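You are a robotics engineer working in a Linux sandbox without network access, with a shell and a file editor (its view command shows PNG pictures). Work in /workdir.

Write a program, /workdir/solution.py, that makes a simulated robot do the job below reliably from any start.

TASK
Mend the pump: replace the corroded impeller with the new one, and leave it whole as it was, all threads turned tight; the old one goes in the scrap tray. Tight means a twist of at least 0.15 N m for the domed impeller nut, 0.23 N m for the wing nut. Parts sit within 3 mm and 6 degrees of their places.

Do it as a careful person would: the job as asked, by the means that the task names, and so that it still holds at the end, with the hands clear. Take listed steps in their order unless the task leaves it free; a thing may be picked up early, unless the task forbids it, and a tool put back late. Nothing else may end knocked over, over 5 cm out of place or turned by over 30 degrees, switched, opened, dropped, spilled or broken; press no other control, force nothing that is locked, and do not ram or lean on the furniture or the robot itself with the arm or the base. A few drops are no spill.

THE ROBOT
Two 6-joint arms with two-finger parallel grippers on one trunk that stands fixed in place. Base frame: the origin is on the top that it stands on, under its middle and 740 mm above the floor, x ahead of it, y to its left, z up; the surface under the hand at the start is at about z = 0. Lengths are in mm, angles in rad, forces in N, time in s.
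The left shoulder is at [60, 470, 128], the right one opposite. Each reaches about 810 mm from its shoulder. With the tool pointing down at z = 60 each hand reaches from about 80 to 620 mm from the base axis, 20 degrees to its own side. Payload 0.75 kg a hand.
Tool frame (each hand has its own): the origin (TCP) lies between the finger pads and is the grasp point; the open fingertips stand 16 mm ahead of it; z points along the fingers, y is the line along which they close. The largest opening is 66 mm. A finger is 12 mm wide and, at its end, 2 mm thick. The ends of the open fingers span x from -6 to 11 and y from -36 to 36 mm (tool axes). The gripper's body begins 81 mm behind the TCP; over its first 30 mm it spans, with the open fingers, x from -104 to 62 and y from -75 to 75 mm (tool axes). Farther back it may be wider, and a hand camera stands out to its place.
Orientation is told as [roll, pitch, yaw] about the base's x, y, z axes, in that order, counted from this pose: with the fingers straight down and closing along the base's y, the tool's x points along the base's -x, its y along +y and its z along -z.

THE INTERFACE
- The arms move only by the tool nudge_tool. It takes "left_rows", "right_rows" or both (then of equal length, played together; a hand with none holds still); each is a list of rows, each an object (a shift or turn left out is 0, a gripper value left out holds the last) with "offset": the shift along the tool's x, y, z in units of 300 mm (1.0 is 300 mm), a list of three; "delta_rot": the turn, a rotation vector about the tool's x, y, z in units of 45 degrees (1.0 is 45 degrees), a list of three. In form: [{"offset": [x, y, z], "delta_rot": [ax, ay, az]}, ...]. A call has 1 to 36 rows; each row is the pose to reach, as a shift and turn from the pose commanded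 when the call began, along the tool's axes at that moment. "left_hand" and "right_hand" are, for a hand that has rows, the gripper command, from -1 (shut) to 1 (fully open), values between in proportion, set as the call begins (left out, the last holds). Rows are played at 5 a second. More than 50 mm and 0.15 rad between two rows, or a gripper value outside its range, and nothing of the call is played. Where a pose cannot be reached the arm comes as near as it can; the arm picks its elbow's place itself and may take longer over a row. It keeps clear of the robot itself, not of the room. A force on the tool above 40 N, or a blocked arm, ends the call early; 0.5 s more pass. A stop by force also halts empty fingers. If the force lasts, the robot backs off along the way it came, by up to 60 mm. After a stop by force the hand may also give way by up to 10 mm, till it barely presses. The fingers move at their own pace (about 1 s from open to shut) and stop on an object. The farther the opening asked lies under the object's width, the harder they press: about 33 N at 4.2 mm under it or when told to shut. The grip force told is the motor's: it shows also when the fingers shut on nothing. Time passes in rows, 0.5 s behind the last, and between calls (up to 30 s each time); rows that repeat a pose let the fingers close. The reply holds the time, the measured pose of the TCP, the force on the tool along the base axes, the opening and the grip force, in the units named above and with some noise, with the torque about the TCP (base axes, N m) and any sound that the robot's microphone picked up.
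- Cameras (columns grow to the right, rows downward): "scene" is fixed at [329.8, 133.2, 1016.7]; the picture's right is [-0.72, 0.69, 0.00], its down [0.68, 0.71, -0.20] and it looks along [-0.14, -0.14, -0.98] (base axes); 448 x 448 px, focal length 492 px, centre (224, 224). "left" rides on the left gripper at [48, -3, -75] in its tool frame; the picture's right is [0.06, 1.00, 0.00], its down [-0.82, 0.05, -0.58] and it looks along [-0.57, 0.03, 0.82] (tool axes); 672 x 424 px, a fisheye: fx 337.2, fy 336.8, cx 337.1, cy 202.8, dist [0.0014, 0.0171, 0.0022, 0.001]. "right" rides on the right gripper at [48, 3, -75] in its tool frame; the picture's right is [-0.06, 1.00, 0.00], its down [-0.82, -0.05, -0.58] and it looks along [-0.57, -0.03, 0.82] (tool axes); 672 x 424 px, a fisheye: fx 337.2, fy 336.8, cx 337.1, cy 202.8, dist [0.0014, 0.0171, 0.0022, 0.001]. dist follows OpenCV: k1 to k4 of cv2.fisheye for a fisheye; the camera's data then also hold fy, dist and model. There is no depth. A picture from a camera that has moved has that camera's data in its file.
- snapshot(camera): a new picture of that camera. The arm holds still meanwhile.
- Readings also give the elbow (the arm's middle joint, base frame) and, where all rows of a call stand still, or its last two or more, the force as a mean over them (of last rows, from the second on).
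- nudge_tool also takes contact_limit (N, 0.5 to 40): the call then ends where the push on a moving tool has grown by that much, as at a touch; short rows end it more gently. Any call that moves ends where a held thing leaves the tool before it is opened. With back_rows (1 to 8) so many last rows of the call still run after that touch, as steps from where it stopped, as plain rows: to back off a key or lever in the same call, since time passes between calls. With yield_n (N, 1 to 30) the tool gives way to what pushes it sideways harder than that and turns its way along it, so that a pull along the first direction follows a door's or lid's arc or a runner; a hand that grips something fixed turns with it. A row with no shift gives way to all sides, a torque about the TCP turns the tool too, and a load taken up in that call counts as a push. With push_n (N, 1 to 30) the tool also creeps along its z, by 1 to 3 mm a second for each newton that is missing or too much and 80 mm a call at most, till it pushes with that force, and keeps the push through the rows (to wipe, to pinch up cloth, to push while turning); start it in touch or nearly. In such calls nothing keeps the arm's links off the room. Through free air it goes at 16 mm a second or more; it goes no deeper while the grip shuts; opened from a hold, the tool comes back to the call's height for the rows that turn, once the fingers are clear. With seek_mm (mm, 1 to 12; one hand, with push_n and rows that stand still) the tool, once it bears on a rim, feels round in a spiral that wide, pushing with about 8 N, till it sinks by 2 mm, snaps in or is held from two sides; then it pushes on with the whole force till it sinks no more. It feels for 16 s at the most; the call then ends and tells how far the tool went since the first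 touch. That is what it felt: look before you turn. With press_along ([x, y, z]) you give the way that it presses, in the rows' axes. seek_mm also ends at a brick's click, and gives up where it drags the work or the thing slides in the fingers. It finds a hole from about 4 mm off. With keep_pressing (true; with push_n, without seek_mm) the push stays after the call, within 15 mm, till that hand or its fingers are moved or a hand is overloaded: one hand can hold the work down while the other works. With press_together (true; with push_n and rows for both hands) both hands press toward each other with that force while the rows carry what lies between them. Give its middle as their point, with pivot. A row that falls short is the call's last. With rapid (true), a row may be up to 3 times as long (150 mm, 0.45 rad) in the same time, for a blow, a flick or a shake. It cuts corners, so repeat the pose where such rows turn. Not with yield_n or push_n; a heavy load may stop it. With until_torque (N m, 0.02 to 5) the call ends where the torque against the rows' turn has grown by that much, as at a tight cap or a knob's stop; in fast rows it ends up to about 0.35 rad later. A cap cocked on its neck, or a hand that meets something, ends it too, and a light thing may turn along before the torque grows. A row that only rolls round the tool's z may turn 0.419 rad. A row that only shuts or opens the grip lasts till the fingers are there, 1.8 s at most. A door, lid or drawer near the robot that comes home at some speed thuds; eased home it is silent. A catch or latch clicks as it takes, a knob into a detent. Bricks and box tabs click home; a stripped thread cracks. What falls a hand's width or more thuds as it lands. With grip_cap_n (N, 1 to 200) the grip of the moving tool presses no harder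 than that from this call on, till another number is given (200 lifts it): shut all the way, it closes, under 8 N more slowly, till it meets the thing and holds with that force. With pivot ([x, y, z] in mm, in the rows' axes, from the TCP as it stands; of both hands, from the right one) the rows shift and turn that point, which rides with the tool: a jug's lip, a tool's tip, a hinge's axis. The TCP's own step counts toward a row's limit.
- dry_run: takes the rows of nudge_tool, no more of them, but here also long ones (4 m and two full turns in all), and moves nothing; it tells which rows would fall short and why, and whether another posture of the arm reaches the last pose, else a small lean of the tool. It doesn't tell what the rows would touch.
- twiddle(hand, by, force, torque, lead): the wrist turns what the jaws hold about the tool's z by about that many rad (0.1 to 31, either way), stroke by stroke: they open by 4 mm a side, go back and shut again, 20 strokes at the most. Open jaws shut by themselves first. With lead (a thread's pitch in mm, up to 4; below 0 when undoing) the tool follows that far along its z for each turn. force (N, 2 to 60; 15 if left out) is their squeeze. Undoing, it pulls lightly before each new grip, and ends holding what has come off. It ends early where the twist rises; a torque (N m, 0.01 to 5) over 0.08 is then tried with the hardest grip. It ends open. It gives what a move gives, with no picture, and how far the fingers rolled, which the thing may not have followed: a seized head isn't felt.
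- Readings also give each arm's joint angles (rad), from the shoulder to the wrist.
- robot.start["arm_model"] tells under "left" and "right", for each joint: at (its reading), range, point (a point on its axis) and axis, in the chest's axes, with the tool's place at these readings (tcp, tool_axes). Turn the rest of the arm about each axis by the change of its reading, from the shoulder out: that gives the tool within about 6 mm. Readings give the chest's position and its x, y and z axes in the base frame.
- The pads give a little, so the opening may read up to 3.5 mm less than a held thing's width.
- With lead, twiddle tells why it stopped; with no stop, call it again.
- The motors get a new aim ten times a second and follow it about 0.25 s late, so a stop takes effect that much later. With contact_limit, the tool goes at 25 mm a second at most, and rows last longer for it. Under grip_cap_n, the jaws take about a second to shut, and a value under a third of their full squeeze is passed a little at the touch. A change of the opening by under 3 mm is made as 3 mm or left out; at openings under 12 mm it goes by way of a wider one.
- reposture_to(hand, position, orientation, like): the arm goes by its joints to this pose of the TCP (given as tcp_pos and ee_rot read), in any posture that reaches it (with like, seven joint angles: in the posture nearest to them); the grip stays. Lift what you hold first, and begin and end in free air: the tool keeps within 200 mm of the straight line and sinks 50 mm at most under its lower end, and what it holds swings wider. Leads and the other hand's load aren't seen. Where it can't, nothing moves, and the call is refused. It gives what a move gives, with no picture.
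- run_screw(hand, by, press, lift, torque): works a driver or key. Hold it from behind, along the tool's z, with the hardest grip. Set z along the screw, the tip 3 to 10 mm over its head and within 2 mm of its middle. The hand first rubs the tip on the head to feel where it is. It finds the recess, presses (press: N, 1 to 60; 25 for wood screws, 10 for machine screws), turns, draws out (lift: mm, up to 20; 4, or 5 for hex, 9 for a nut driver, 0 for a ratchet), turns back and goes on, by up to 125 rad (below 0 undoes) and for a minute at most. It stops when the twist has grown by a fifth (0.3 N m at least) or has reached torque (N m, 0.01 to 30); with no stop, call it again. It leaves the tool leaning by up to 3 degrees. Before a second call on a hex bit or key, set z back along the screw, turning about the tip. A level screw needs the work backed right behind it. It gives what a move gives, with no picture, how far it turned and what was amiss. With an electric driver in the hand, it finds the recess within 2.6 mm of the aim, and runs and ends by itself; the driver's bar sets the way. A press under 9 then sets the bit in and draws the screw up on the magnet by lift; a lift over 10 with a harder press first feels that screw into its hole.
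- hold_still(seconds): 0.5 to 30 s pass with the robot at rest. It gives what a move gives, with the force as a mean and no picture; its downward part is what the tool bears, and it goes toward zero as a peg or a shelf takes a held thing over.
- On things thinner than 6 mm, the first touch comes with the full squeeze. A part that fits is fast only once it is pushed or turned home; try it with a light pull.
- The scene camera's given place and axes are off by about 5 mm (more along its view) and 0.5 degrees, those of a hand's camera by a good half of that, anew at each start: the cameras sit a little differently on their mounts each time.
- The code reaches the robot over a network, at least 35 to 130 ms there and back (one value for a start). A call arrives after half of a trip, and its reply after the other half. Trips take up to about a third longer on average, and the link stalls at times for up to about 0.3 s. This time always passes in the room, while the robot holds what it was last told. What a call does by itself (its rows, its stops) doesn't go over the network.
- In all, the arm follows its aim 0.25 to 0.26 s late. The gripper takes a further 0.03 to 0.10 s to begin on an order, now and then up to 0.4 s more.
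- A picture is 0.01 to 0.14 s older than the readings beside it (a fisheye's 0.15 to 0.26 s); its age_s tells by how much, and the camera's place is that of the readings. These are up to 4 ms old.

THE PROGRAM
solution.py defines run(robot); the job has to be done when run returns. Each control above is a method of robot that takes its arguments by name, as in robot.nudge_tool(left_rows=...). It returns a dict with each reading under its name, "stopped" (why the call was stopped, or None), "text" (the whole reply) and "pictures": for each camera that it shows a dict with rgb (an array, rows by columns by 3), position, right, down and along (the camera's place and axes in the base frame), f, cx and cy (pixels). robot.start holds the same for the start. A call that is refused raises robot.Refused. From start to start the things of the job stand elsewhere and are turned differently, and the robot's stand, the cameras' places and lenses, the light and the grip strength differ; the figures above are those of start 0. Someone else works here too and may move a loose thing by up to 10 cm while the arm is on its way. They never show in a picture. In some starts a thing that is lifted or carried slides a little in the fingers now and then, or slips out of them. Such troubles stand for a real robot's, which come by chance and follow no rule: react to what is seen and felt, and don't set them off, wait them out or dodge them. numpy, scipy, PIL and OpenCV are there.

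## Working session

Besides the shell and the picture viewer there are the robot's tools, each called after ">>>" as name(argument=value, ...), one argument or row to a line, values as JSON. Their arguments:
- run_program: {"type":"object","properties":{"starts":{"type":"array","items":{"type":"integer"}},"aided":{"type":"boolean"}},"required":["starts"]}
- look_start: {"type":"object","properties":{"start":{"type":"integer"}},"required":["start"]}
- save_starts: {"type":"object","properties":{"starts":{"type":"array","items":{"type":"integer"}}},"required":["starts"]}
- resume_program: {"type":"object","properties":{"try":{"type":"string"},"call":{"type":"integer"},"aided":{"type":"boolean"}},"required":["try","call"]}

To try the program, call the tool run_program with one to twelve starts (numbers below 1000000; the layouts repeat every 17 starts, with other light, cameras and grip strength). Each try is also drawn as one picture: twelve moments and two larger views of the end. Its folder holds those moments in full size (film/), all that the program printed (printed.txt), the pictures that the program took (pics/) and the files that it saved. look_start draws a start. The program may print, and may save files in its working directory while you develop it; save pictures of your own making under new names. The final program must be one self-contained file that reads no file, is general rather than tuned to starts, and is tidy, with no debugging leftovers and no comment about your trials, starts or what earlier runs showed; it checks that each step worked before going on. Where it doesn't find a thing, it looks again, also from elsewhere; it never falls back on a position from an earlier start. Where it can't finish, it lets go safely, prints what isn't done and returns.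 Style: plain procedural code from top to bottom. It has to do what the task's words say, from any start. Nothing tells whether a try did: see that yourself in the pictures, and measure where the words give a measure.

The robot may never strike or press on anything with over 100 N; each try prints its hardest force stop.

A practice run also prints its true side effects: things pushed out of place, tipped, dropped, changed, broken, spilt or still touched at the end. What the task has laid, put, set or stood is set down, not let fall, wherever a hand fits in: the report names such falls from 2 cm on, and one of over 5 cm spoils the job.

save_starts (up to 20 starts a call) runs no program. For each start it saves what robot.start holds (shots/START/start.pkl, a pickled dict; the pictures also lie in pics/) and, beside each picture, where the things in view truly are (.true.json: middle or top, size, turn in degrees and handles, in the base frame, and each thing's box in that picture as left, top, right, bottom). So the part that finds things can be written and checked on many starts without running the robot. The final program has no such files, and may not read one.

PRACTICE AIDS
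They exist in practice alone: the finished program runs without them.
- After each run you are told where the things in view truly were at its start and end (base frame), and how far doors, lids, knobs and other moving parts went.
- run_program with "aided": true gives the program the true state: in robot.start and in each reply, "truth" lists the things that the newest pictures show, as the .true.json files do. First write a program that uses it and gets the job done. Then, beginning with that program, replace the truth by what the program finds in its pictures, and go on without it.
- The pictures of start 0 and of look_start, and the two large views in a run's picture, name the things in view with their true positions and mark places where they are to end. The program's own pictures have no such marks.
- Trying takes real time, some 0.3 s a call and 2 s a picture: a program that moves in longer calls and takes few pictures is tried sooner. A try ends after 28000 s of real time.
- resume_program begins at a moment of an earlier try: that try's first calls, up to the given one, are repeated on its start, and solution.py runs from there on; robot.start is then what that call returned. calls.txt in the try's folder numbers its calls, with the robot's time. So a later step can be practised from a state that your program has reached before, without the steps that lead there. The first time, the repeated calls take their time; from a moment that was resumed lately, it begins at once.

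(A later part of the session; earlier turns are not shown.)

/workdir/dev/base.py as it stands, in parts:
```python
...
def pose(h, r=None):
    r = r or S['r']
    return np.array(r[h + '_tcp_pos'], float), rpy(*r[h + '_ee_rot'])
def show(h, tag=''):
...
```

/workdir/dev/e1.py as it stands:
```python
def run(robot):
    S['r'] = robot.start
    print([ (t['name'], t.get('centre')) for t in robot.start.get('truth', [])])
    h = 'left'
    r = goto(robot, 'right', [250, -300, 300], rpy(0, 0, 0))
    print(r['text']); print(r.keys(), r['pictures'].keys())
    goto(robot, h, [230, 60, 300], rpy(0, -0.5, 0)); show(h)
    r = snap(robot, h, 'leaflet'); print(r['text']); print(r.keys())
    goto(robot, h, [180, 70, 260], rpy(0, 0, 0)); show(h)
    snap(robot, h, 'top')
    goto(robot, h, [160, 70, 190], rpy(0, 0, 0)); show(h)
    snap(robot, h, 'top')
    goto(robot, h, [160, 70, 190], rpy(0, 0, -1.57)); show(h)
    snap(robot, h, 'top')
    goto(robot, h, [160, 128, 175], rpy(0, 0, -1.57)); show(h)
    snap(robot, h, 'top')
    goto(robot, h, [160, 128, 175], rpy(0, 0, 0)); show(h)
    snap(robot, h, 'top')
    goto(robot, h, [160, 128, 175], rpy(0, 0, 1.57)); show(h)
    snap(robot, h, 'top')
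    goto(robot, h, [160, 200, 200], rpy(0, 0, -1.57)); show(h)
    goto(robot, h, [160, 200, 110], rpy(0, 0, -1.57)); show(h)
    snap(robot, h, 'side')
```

View /workdir/pics/a.png

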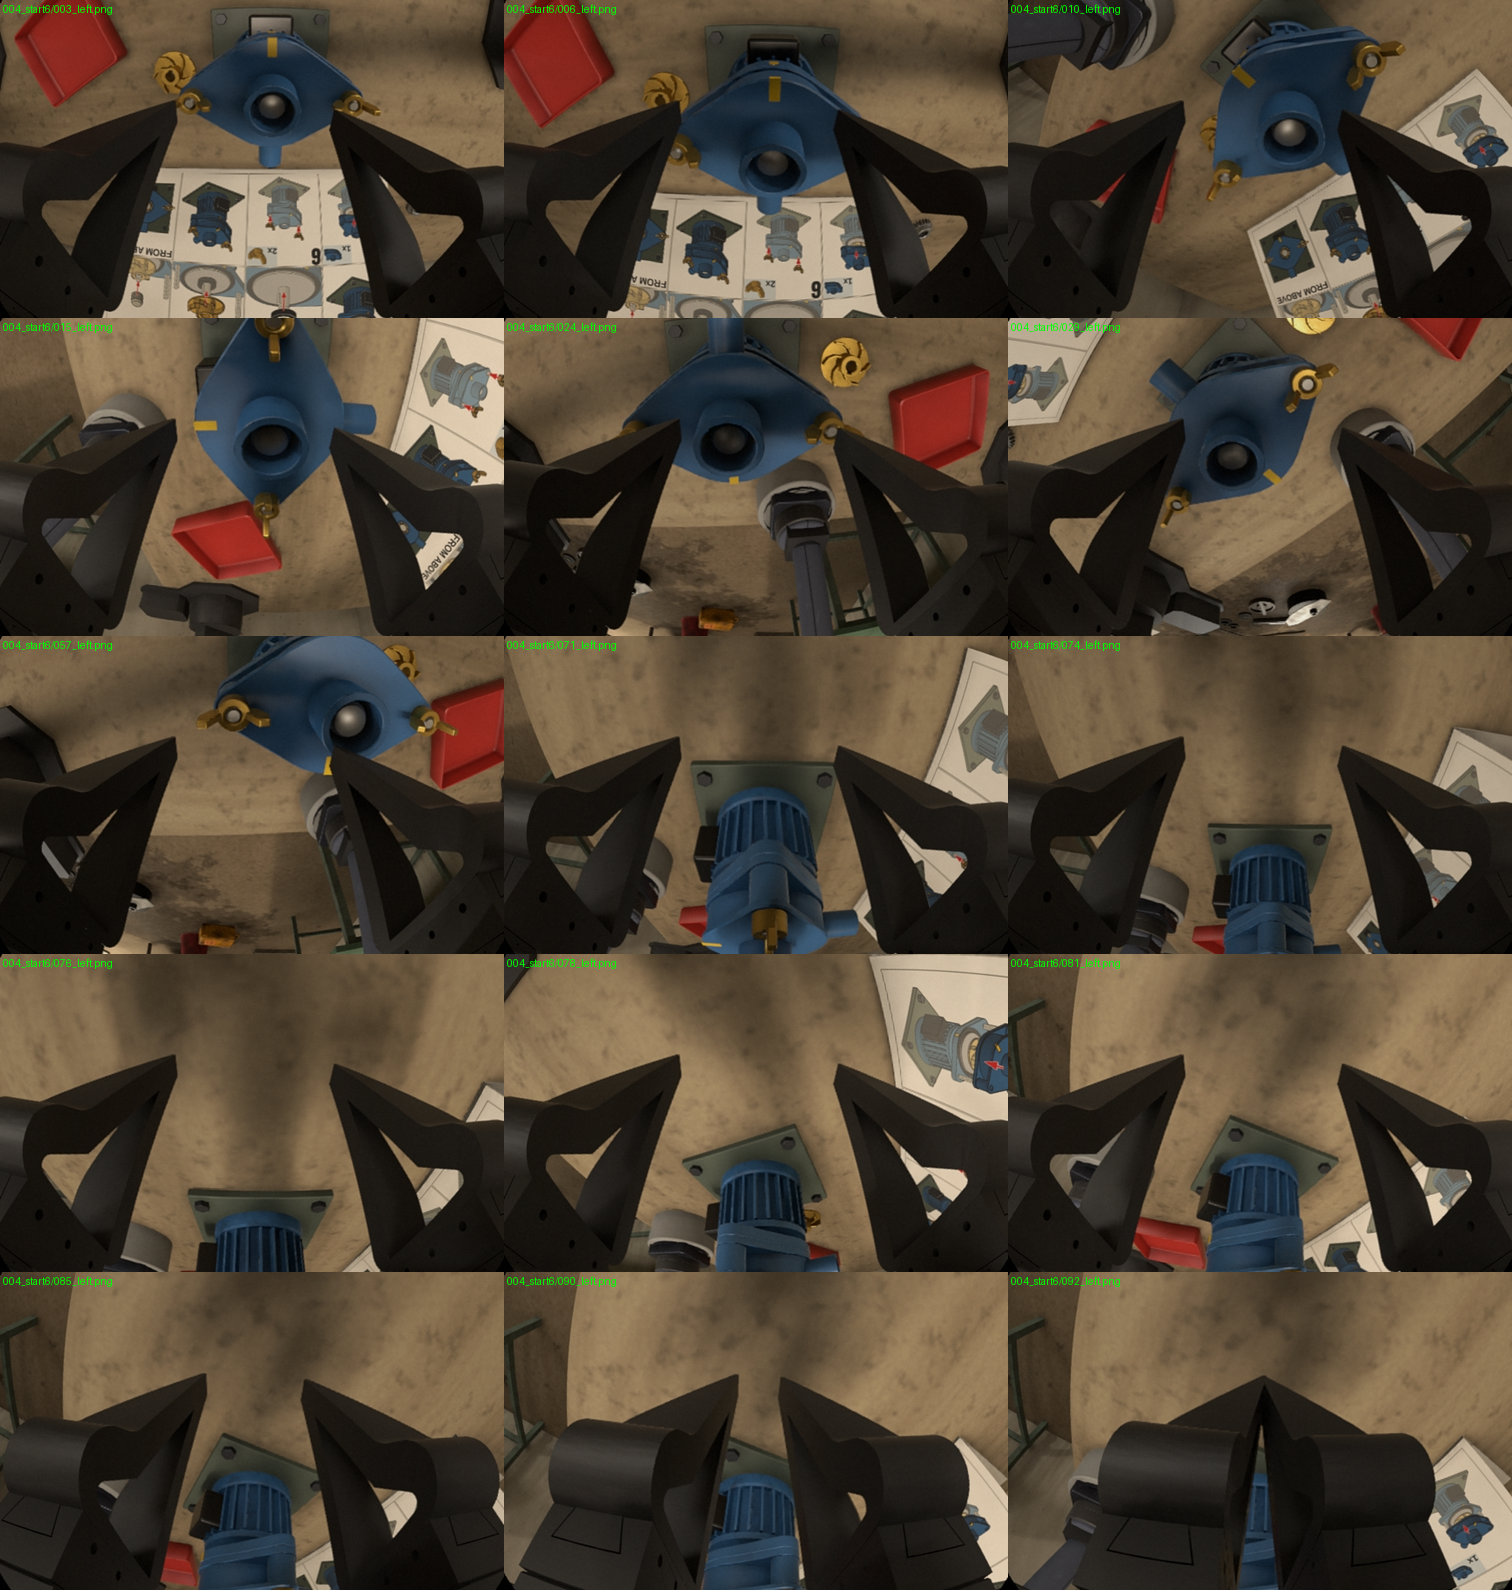

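```bash
cd /workdir && cat > dev/vis.py <<'E'
import numpy as np, cv2, pickle
from scipy.spatial.transform import Rotation as Rot
from scipy.spatial import ConvexHull
R0 = np.diag([-1.0, 1.0, -1.0])
def rpy(r, p, y): return Rot.from_euler('xyz', [r, p, y]).as_matrix() @ R0
def rv(v): return Rot.from_rotvec(v).as_matrix()
def logr(R): return Rot.from_matrix(R).as_rotvec()
def T_(R=np.eye(3), p=(0, 0, 0)):
    T = np.eye(4); T[:3, :3] = R; T[:3, 3] = p; return T
inv = np.linalg.inv
def ap(T, P): return np.asarray(P, float) @ T[:3, :3].T + T[:3, 3]
def ortho(M):
    u, _, v = np.linalg.svd(M); return u @ v
def cam_T(pic): return T_(ortho(np.array([pic['right'], pic['down'], pic['along']]).T), pic['position'])
def tool_T(r, h): return T_(rpy(*r[h + '_ee_rot']), r[h + '_tcp_pos'])
def project(pic, P):
    P = np.atleast_2d(P)
    if 'dist' not in pic:
        return P[:, :2] / P[:, 2:] * pic['f'] + [pic['cx'], pic['cy']]
    r = np.hypot(P[:, 0], P[:, 1]) + 1e-9
    th = np.arctan2(r, P[:, 2]); k = pic['dist']; t2 = th * th
    s = th * (1 + t2 * (k[0] + t2 * (k[1] + t2 * (k[2] + t2 * k[3])))) / r
    return P[:, :2] * s[:, None] * [pic['f'], pic['fy']] + [pic['cx'], pic['cy']]
def rays(pic, uv):
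    uv = np.atleast_2d(uv).astype(float)
    m = (uv - [pic['cx'], pic['cy']]) / [pic['f'], pic.get('fy', pic['f'])]
    if 'dist' not in pic:
        d = np.c_[m, np.ones(len(m))]; return d / np.linalg.norm(d, axis=1)[:, None]
    rd = np.hypot(*m.T) + 1e-9; th = rd.copy(); k = pic['dist']
    for _ in range(8):
        t2 = th * th; th = rd / (1 + t2 * (k[0] + t2 * (k[1] + t2 * (k[2] + t2 * k[3]))))
    return np.c_[m / rd[:, None] * np.sin(th)[:, None], np.cos(th)]
def hit_z(pic, Tc, uv, z):
    d = rays(pic, uv) @ Tc[:3, :3].T
    return Tc[:3, 3] + d * ((z - Tc[2, 3]) / d[:, 2])[:, None]
def load(run):
    out = []
    for e in pickle.load(open(f'/workdir/runs/{run}/log.pkl', 'rb')):
        out.append(dict(tag=e[0], h=e[1], pic=e[2]['pictures'][e[1]], r=e[3] if len(e) > 3 else None, truth=e[2].get('truth')))
    return out
def draw(img, uv, sc, col=(0, 255, 0), off=(0, 0), rad=0):
    for u, v in uv:
        if np.isfinite(u) and abs(u) < 1e4 and abs(v) < 1e4:
            cv2.circle(img, (int(round((u - off[0] + .5) * sc - .5)), int(round((v - off[1] + .5) * sc - .5))), rad, col, -1)
def big(rgb, sc, box=None, gamma=1.0):
    if box: rgb = rgb[box[1]:box[3], box[0]:box[2]]
    rgb = (255 * (rgb / 255.) ** gamma).astype(np.uint8)
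    return cv2.resize(np.ascontiguousarray(rgb[:, :, ::-1]), None, fx=sc, fy=sc, interpolation=cv2.INTER_CUBIC)
def grid(img, sc, box, step=20):
    for u in range((box[0] // step + 1) * step, box[2], step):
        x = int((u - box[0] + .5) * sc); cv2.line(img, (x, 0), (x, 8), (0, 255, 0)); cv2.putText(img, str(u), (x - 12, 20), 0, .35, (0, 255, 0))
    for v in range((box[1] // step + 1) * step, box[3], step):
        y = int((v - box[1] + .5) * sc); cv2.line(img, (0, y), (8, y), (0, 255, 0)); cv2.putText(img, str(v), (10, y + 4), 0, .35, (0, 255, 0))
    return img
def tile(ims, cols):
    h = max(i.shape[0] for i in ims); w = max(i.shape[1] for i in ims)
    M = np.zeros((h * ((len(ims) + cols - 1) // cols), w * cols, 3), np.uint8)
    for k, i in enumerate(ims): M[k // cols * h:k // cols * h + i.shape[0], k % cols * w:k % cols * w + i.shape[1]] = i
    return M
E
cat > /tmp/a.py <<'E'
import sys; sys.path.insert(0,'/workdir/dev')
from vis import *
np.set_printoptions(precision=3,suppress=True)
L=load('004_start6')
for i in (0,5,20,30,37):
    e=L[i]; print(inv(tool_T(e['r'],'left'))@cam_T(e['pic']))
b=(200,0,520,260)
ims=[grid(big(L[i]['pic']['rgb'],2.4,b,.6),2.4,b) for i in (1,5)]
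b=(230,150,500,424)
ims+=[grid(big(L[i]['pic']['rgb'],2.4,b,.6),2.4,b) for i in (28,32)]
cv2.imwrite('/workdir/pics/a.png',tile(ims,2))
E
python3 /tmp/a.py
```

```text
[[  0.06   -0.817  -0.574  47.366]
 [  0.998   0.05    0.032  -2.359]
 [  0.003  -0.575   0.818 -74.527]
 [  0.      0.      0.      1.   ]]
[[  0.059  -0.815  -0.576  47.709]
 [  0.998   0.049   0.034  -2.57 ]
 [  0.     -0.577   0.817 -74.805]
 [  0.      0.      0.      1.   ]]
[[  0.059  -0.817  -0.573  47.717]
 [  0.998   0.049   0.033  -2.783]
 [  0.001  -0.574   0.819 -74.701]
 [  0.      0.      0.      1.   ]]
[[  0.06   -0.816  -0.575  47.784]
 [  0.998   0.049   0.035  -2.864]
 [ -0.     -0.576   0.818 -74.642]
 [  0.      0.      0.      1.   ]]
[[  0.059  -0.816  -0.576  47.812]
 [  0.998   0.049   0.034  -2.418]
 [  0.     -0.577   0.817 -74.618]
 [  0.      0.      0.      1.   ]]
```

View /workdir/pics/a.png

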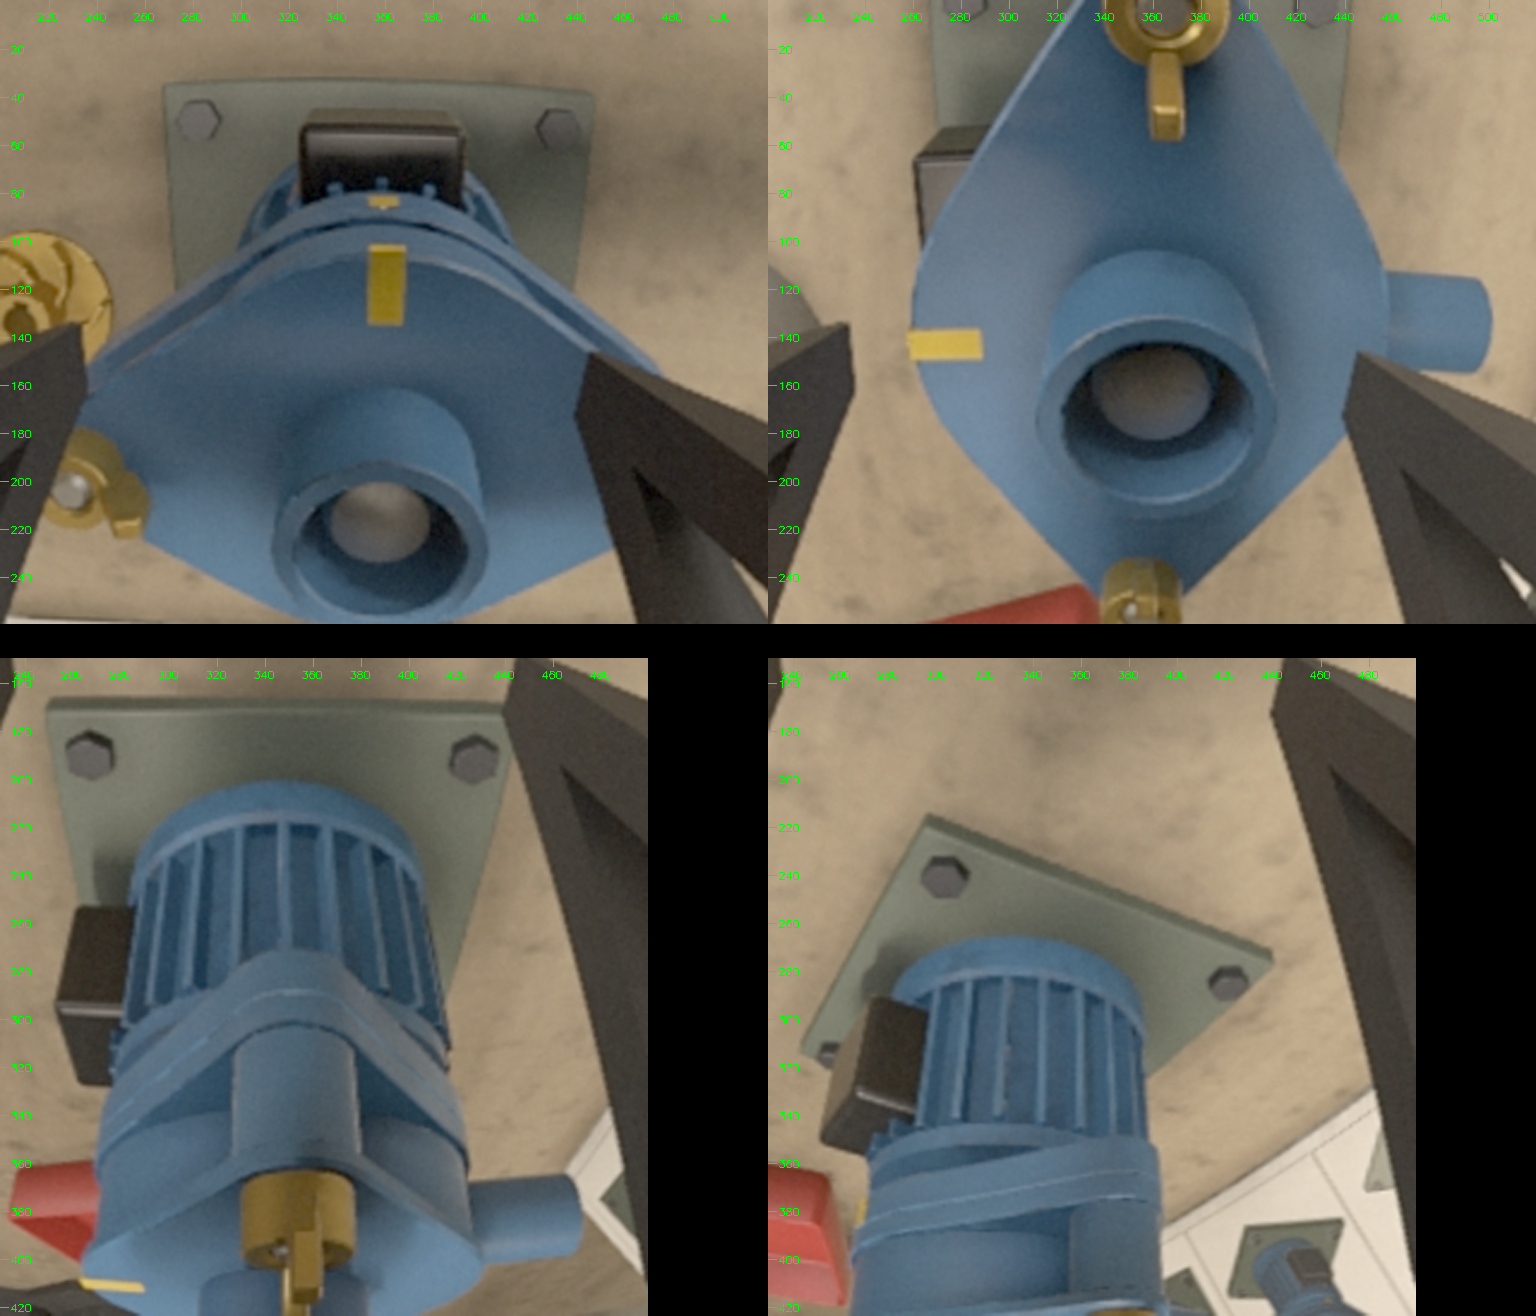

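```bash
cd /workdir && cat >> dev/vis.py <<'E'

# ---------- model pieces
def circle(c, r, z, step=2.0, a0=0, a1=2 * np.pi, n=None):
    n = n or max(8, int(abs(a1 - a0) * r / step)); a = a0 + (a1 - a0) * (np.arange(n) + .5) / n
    return np.c_[c[0] + r * np.cos(a), c[1] + r * np.sin(a), np.full(n, z), -np.sin(a), np.cos(a), np.zeros(n)]
def line(a, b, step=2.0, n=None):
    a, b = np.array(a, float), np.array(b, float); L = np.linalg.norm(b - a); n = n or max(2, int(L / step))
    return np.c_[a + (b - a) * ((np.arange(n) + .5) / n)[:, None], np.tile((b - a) / L, (n, 1))]
def loop(xy, z, step=2.0, n=None):
    return np.vstack([line([*xy[i], z], [*xy[(i + 1) % len(xy)], z], step, n) for i in range(len(xy))])
def lozenge(R, r, z, d=58.0):
    b = np.arccos((R - r) / d); c, s = np.cos(b), np.sin(b)
    half = np.vstack([circle((d, 0), r, z, a0=-b, a1=b, n=10), line([d + r * c, r * s, z], [R * c, R * s, z], n=22),
                      circle((0, 0), R, z, a0=b, a1=np.pi - b, n=24), line([-R * c, R * s, z], [-d - r * c, r * s, z], n=22)])
    return np.vstack([half, half * [-1, -1, 1, -1, -1, 1]])
def solid(P, shrink=0.6):
    eq = np.unique(np.round(ConvexHull(P).equations, 5), axis=0); eq[:, 3] += shrink; return eq
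def prism(xy, z0, z1, shrink=0.6):
    xy = np.asarray(xy)[:, :2]
    return solid(np.vstack([np.c_[xy, np.full(len(xy), z)] for z in (z0, z1)]), shrink)
def box(x0, x1, y0, y1, z0, z1, shrink=0.6): return prism([[x0, y0], [x1, y0], [x1, y1], [x0, y1]], z0, z1, shrink)
def drum(c, r, z0, z1, shrink=0.6): return prism(circle(c, r, 0, n=24), z0, z1, shrink)
def moved(solids, T): return [eq @ inv(T) for eq in solids]
def hidden(P, C, solids):
    out = np.zeros(len(P), bool)
    for eq in solids:
        a = P @ eq[:, :3].T + eq[:, 3]; b = C @ eq[:, :3].T + eq[:, 3]
        with np.errstate(divide='ignore', invalid='ignore'): t = a / (a - b)
        t0 = np.where((a > 0) & (b <= 0), t, 0).max(1); t1 = np.where((a <= 0) & (b > 0), t, 1).min(1)
        out |= (t0 < t1) & ~((a > 0) & (b > 0)).any(1)
    return out
def prep(pic):
    if 'g' not in pic:
        pic['g'] = cv2.GaussianBlur(np.sqrt(pic['rgb'].astype(np.float32) + 4) * 16, (0, 0), 0.7)
    return pic['g']
def on_image(pic, T, M):
    P = ap(T, M[:, :3]); uv = project(pic, P)
    t = project(pic, P + 0.1 * M[:, 3:6] @ T[:3, :3].T) - uv
    L = np.linalg.norm(t, axis=1) + 1e-9
    return uv, np.c_[-t[:, 1], t[:, 0]] / L[:, None], L * 10
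def profiles(pic, uv, n, R):
    g = prep(pic); s = np.arange(-R - 1, R + 1.01, 0.5); t = np.c_[n[:, 1], -n[:, 0]]
    acc = 0
    for k in (-1.5, 0, 1.5):
        q = (uv[:, None] + s[None, :, None] * n[:, None] + k * t[:, None]).astype(np.float32)
        acc = acc + cv2.remap(g, q[..., 0], q[..., 1], cv2.INTER_LINEAR, borderMode=cv2.BORDER_REPLICATE) / 3
    return s[2:-2], np.linalg.norm(acc[:, 4:] - acc[:, :-4], axis=2) / 2
def search(pic, uv, n, R, sig):
    s, m = profiles(pic, uv, n, R)
    pk = (m[:, 1:-1] >= m[:, :-2]) & (m[:, 1:-1] > m[:, 2:]) & (m[:, 1:-1] > 2.5)
    sc = np.where(pk, np.sqrt(m[:, 1:-1]) * np.exp(-.5 * (s[1:-1] / sig) ** 2), 0)
    j = sc.argmax(1) + 1; i = np.arange(len(uv))
    a, b, c = m[i, j - 1], m[i, j], m[i, j + 1]
    off = s[j] + 0.25 * (a - c) / np.minimum(a - 2 * b + c, -1e-6)
    w = np.where(sc.max(1) > 0, np.minimum(b / 12, 1), 0)
    return np.where(w > 0, off, 0), w
def inside(pic, uv, m=3):
    H, W = pic['rgb'].shape[:2]
    return (uv[:, 0] > m) & (uv[:, 0] < W - 1 - m) & (uv[:, 1] > m) & (uv[:, 1] < H - 1 - m)
E
cat > /tmp/a.py <<'E'
import sys; sys.path.insert(0,'/workdir/dev')
from vis import *
from scipy.optimize import least_squares
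np.set_printoptions(precision=2,suppress=True)
L=load('004_start6')
Tp=T_(rv([0,0,-np.pi/2]),[160,70,0])
def bp(i,uv,z):
    e=L[i]; return ap(inv(Tp),hit_z(e['pic'],cam_T(e['pic']),uv,z))
print(bp(1,[[267,35],[448,38]],6), bp(1,[[282,50],[433,53]],10))
print(bp(1,[[313,228],[403,228],[322,228],[394,228]],153))
print(bp(1,[[353,102],[369,102],[353,135],[368,135]],127))
print(bp(28,[[249,172],[448,174]],6), bp(28,[[267,191],[428,192]],10))
print(bp(5,[[260,135],[458,135]],127), bp(5,[[311,172],[412,172],[322,172],[402,172]],153))
# fingers
for i,g in ((32,1),(34,1),(36,1),(37,1)): print(L[i]['r']['left_width'])
b=(200,110,470,260)
ims=[grid(big(L[i]['pic']['rgb'],2.8,b,.45),2.8,b,10) for i in (32,34,36,37)]
cv2.imwrite('/workdir/pics/a.png',tile(ims,2))
E
python3 /tmp/a.py
```

```text
[[ 49.82 -41.06   6.  ]
 [-80.85 -49.95   6.  ]] [[ 38.14 -30.58  10.  ]
 [-70.05 -37.39  10.  ]]
[[  5.75  10.9  153.  ]
 [-29.17   8.79 153.  ]
 [  2.29  10.66 153.  ]
 [-25.58   8.98 153.  ]]
[[ -6.98 -31.43 127.  ]
 [-13.18 -31.92 127.  ]
 [ -8.2  -17.3  127.  ]
 [-14.29 -17.76 127.  ]]
[[-76.43 -46.33   6.  ]
 [-81.93  73.92   6.  ]] [[-65.93 -35.21  10.  ]
 [-70.61  62.34  10.  ]]
[[-11.09 -29.54 127.  ]
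 [-17.18  52.93 127.  ]] [[ -9.53  -6.52 153.  ]
 [-11.96  28.36 153.  ]
 [ -9.76  -2.75 153.  ]
 [-11.68  24.81 153.  ]]
65.9
40.0
16.9
0.0
```

View /workdir/pics/a.png

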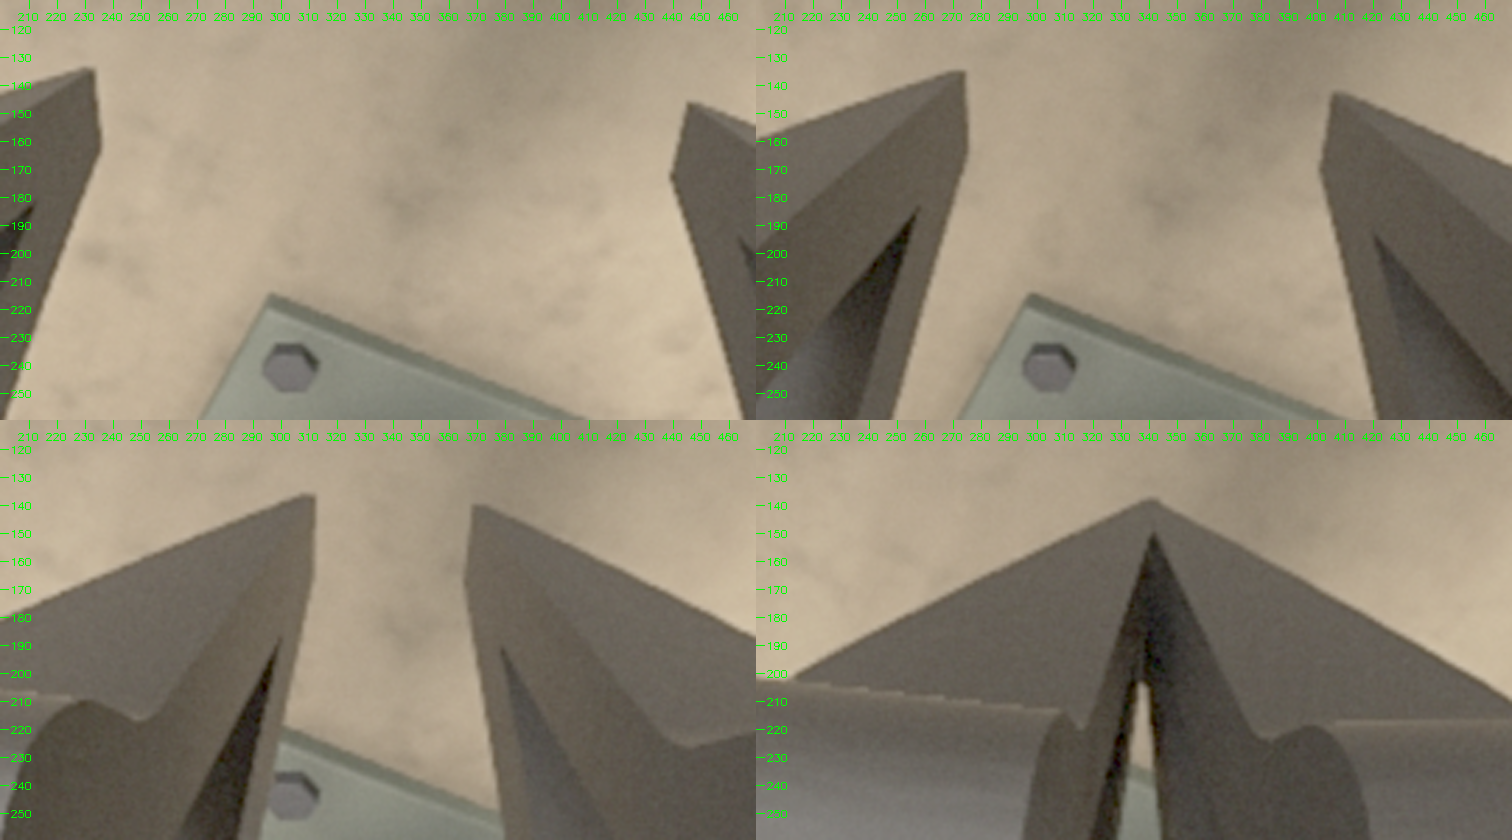

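```bash
cd /workdir && cat >> dev/vis.py <<'E'

def finger_solids(width, grow=1.5):
    out = []
    for s in (-1, 1):
        y = width / 2
        P = [[x, s * (y + dy), z] for x, dy, z in ((-6, 0, 16), (6, 0, 16), (-6, 2, 16), (6, 2, 16), (-12, 0, -81), (32, 0, -40), (32, 42, -40), (32, 42, -81), (32, 0, -81), (-12, 42, -81))]
        out.append(solid(np.array(P, float), -grow))
    return out
def twist(x, c):
    R = rv(x[3:]); return T_(R, c - R @ c + x[:3])
def jac(pic, T, M, n, c):
    # change of the normal offset for a shift/turn of the model about c (model frame)
    P = M[:, :3]; uv = project(pic, ap(T, P)); J = []
    for k in range(6):
        x = np.zeros(6); x[k] = 1e-2 if k < 3 else 1e-4
        J.append(((project(pic, ap(T @ twist(x, c), P)) - uv) * n).sum(1) / x[k])
    return np.array(J).T
def visible(pic, T, M, solids, cam_solids=()):
    uv, n, L = on_image(pic, T, M)
    ok = inside(pic, uv) & (L > 0.25 * np.median(L)) & ~hidden(M[:, :3], inv(T)[:3, 3], list(solids) + moved(cam_solids, inv(T)))
    return M[ok]
def grad_maps(pic):
    if 'o' not in pic:
        g = prep(pic); gx = cv2.Sobel(g, cv2.CV_32F, 1, 0) / 8; gy = cv2.Sobel(g, cv2.CV_32F, 0, 1) / 8
        a, b, c = (gx * gx).sum(2), (gx * gy).sum(2), (gy * gy).sum(2); m = a + c
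        w = 1 / (m + 30)
        pic['o'] = np.dstack([(a - c) * w, 2 * b * w])
    return pic['o']
def shift_score(pic, uv, n, R, blur=1.2):
    o = grad_maps(pic); H, W = o.shape[:2]
    o = cv2.copyMakeBorder(cv2.GaussianBlur(o, (0, 0), blur), R, R, R, R, cv2.BORDER_CONSTANT)
    S = np.zeros((2 * R + 1, 2 * R + 1), np.float32)
    for (u, v), (a, b) in zip(np.round(uv).astype(int), n):
        if 0 <= u < W and 0 <= v < H:
            S += o[v:v + 2 * R + 1, u:u + 2 * R + 1] @ np.float32([a * a - b * b, 2 * a * b])
    return S / max(len(uv), 1)
def refine(pic, T, T0, model, solids, cam_solids, c, prior, sigs=(6, 4, 3, 2, 1.5, 1.2, 1, 1)):
    for sig in sigs:
        M = visible(pic, T, model, solids, cam_solids)
        uv, n, _ = on_image(pic, T, M)
        off, w = search(pic, uv, n, int(2.5 * sig + 1), sig)
        J = jac(pic, T, M, n, c); D = inv(T0) @ T
        x0 = np.r_[ap(D, c) - c, logr(D[:3, :3])]; x = np.zeros(6)
        for _ in range(5):
            ww = w / (1 + ((off - J @ x) / (0.5 * sig)) ** 2) / max(sig, 1.0) ** 2
            A = J.T @ (J * ww[:, None]) + np.diag(1 / prior ** 2)
            x = np.linalg.solve(A, J.T @ (ww * off) - x0 / prior ** 2)
        T = T @ twist(x, c)
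    res = off - J @ x
    return T, dict(M=M, res=res, w=w, good=np.mean((np.abs(res) < 1) & (w > 0)), A=A)
E
cat > dev/ba1.py <<'E'
import sys; sys.path.insert(0,'/workdir/dev')
from vis import *
np.set_printoptions(precision=2,suppress=True,linewidth=150)
L=load('004_start6')[:27]
Tp=T_(rv([0,0,-np.pi/2]),[160,70,0])
G=dict(R=42.,r=10.,ro=17.5,ri=14.,bx=65.,by=60.,bz=6.,hx=54.,hy=49.,hr=6.,hz=10.,my0=-42.,my1=-28.,mw=3.,mz=127.3,nr=8.5,nz=138.,ni=4.5)
def top(G):
    return np.vstack([lozenge(G['R'],G['r'],127),circle((0,0),G['ro'],153,n=60),circle((0,0),G['ri'],153,n=50),
        loop([[-G['mw'],G['my0']],[G['mw'],G['my0']],[G['mw'],G['my1']],[-G['mw'],G['my1']]],G['mz'],n=4)]+[circle((x,0),G['nr'],G['nz'],n=24) for x in (-58,58)])
def base(G):
    return np.vstack([loop([[-G['bx'],-G['by']],[G['bx'],-G['by']],[G['bx'],G['by']],[-G['bx'],G['by']]],G['bz'],n=30)]+
      [loop(circle((a*G['hx'],b*G['hy']),G['hr'],0,n=6,a0=-np.pi/6,a1=11*np.pi/6)[:,:2],G['hz'],n=2) for a in(-1,1) for b in (-1,1)])
SOL=[prism(lozenge(42,10,0)[::4],86,127),drum((0,0),17.5,127,153),drum((0,0),44,6,90),box(-19,19,-60,-40,30,70),box(-10,10,40,67,100,122)]+[drum((x,0),8.5,127,138) for x in(-58,58)]+[box(x-17,x+17,-2,2,130,149) for x in (-58,58)]
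ims=[];out=[]
for i,e in enumerate(L):
    pic=e['pic'];Tc=cam_T(pic);Tt=tool_T(e['r'],'left')
    fs=moved(finger_solids(66),inv(Tc)@Tt)
    T0=inv(Tc)@Tp
    best=None
    for rz in (-.09,-.045,0,.045,.09):
      for dz in (-8,0,8):
        T=T0@twist(np.array([0,0,dz,0,0,rz]),np.array([0,0,140.]))
        M=visible(pic,T,top(G),SOL,()); uv,n,_=on_image(pic,T,M)
        S=shift_score(pic,uv[::2],n[::2],50,1.5); j=np.unravel_index(S.argmax(),S.shape)
        if best is None or S.max()>best[0]: best=(S.max(),T,uv.mean(0),np.array([j[1]-50,j[0]-50]))
    s,T,c,d=best
    a,b=rays(pic,[c,c+d]); T=T_(rv(np.cross(a,b)))@T
    pr=np.array([10,10,10,.05,.05,.05])
    T,I=refine(pic,T,T,top(G),SOL,fs,np.array([0,0,140.]),pr)
    T,I=refine(pic,T,T,np.vstack([top(G),base(G)]),SOL,fs,np.array([0,0,140.]),pr)
    Tct=Tp@inv(T); E=Tct@inv(Tc)
    print(i,round(s,2),d,round(I['good'],2),len(I['M']),'tcp err',(E@Tt)[:3,3]-Tt[:3,3],'rot',np.degrees(logr(E[:3,:3])))
    out.append(T)
    im=big(pic['rgb'],1.5,(150,0,550,300),.7); draw(im,project(pic,ap(T,I['M'][:,:3])),1.5,off=(150,0)); ims.append(im)
pickle.dump(out,open('/tmp/T4.pkl','wb'))
cv2.imwrite('/workdir/pics/a.png',tile([ims[k] for k in (0,1,3,5,9,15,20,21,25)],3))
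E
time python3 dev/ba1.py
```

```text
0 0.43 [25 28] 0.75 366 tcp err [-12.45  -7.51   2.09] rot [-3.01  1.33 -3.97]
1 0.37 [27 20] 0.62 314 tcp err [-3.78 -7.98 -2.36] rot [-2.75  3.44 -3.17]
2 0.44 [37  1] 0.69 321 tcp err [-11.41  -7.68  -1.07] rot [-2.53  0.87 -4.08]
3 0.39 [38  2] 0.71 326 tcp err [-12.19  -7.18   1.09] rot [-2.03  0.54 -3.04]
4 0.41 [ 25 -26] 0.78 280 tcp err [-10.58  -5.19  -1.54] rot [-3.59  0.66 -4.2 ]
5 0.36 [ 26 -18] 0.83 294 tcp err [-9.87 -5.97 -0.12] rot [-3.37  1.04 -3.77]
6 0.38 [  0 -32] 0.73 296 tcp err [-7.43 -7.04  0.62] rot [-2.08  1.72 -3.93]
7 0.39 [  2 -34] 0.72 306 tcp err [-7.53 -7.15  1.66] rot [-1.88  1.46 -4.36]
8 0.45 [-22 -18] 0.74 306 tcp err [-7.69 -6.48 -0.18] rot [-3.37  1.15 -3.62]
9 0.41 [-19 -16] 0.75 296 tcp err [-8.03 -5.72 -0.09] rot [-3.51  0.89 -3.09]
10 0.52 [-31   3] 0.76 311 tcp err [-7.3  -9.37  0.71] rot [-2.49  1.13 -3.73]
11 0.48 [-27   5] 0.76 312 tcp err [-6.29 -8.52  2.01] rot [-3.25  1.2  -3.59]
12 0.4 [ 26 -27] 0.79 274 tcp err [-10.26  -5.54  -0.94] rot [-3.83  1.13 -4.32]
13 0.35 [ 26 -17] 0.46 315 tcp err [-4.12 -4.25  1.58] rot [-3.63  5.24 -4.71]
14 0.44 [25 28] 0.72 367 tcp err [-12.32  -8.04   2.31] rot [-2.91  1.28 -3.88]
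15 0.38 [27 20] 0.56 322 tcp err [-4.05 -7.53 -2.68] rot [-2.87  3.25 -3.15]
16 0.45 [ 3 37] 0.73 359 tcp err [-11.06  -8.84   1.87] rot [-3.32  1.31 -4.17]
17 0.44 [ 3 36] 0.67 353 tcp err [-9.02 -8.79  1.98] rot [-3.24  1.79 -3.59]
18 0.44 [-18  32] 0.71 355 tcp err [-9.58 -9.71  1.84] rot [-3.29  1.22 -3.94]
19 0.46 [-15  32] 0.73 386 tcp err [-7.72 -9.77  3.  ] rot [-3.19  2.09 -3.83]
20 0.31 [24 36] 0.53 235 tcp err [-7.76 -3.88  0.46] rot [-6.82  4.64 -3.24]
21 0.45 [ 29 -29] 0.69 380 tcp err [-10.33  -6.29   0.69] rot [-3.06  0.9  -3.49]
22 0.33 [-27 -37] 0.77 226 tcp err [-7.21 -7.31  1.35] rot [-2.97  1.12 -3.79]
23 0.36 [-22  -7] 0.71 178 tcp err [-6.98 -5.61  0.8 ] rot [-3.34  1.29 -3.95]
24 0.47 [20 -7] 0.77 94 tcp err [-8.3  -4.45  1.28] rot [-2.37  2.25 -4.15]
25 0.29 [25 25] 0.76 217 tcp err [-9.24 -6.37  1.13] rot [-3.27  1.91 -3.6 ]
26 0.4 [ 25 -19] 0.74 256 tcp err [-10.69  -5.02  -0.85] rot [-3.58  0.74 -3.96]
real	0m11.764s
user	0m11.339s
sys	0m0.555s
```

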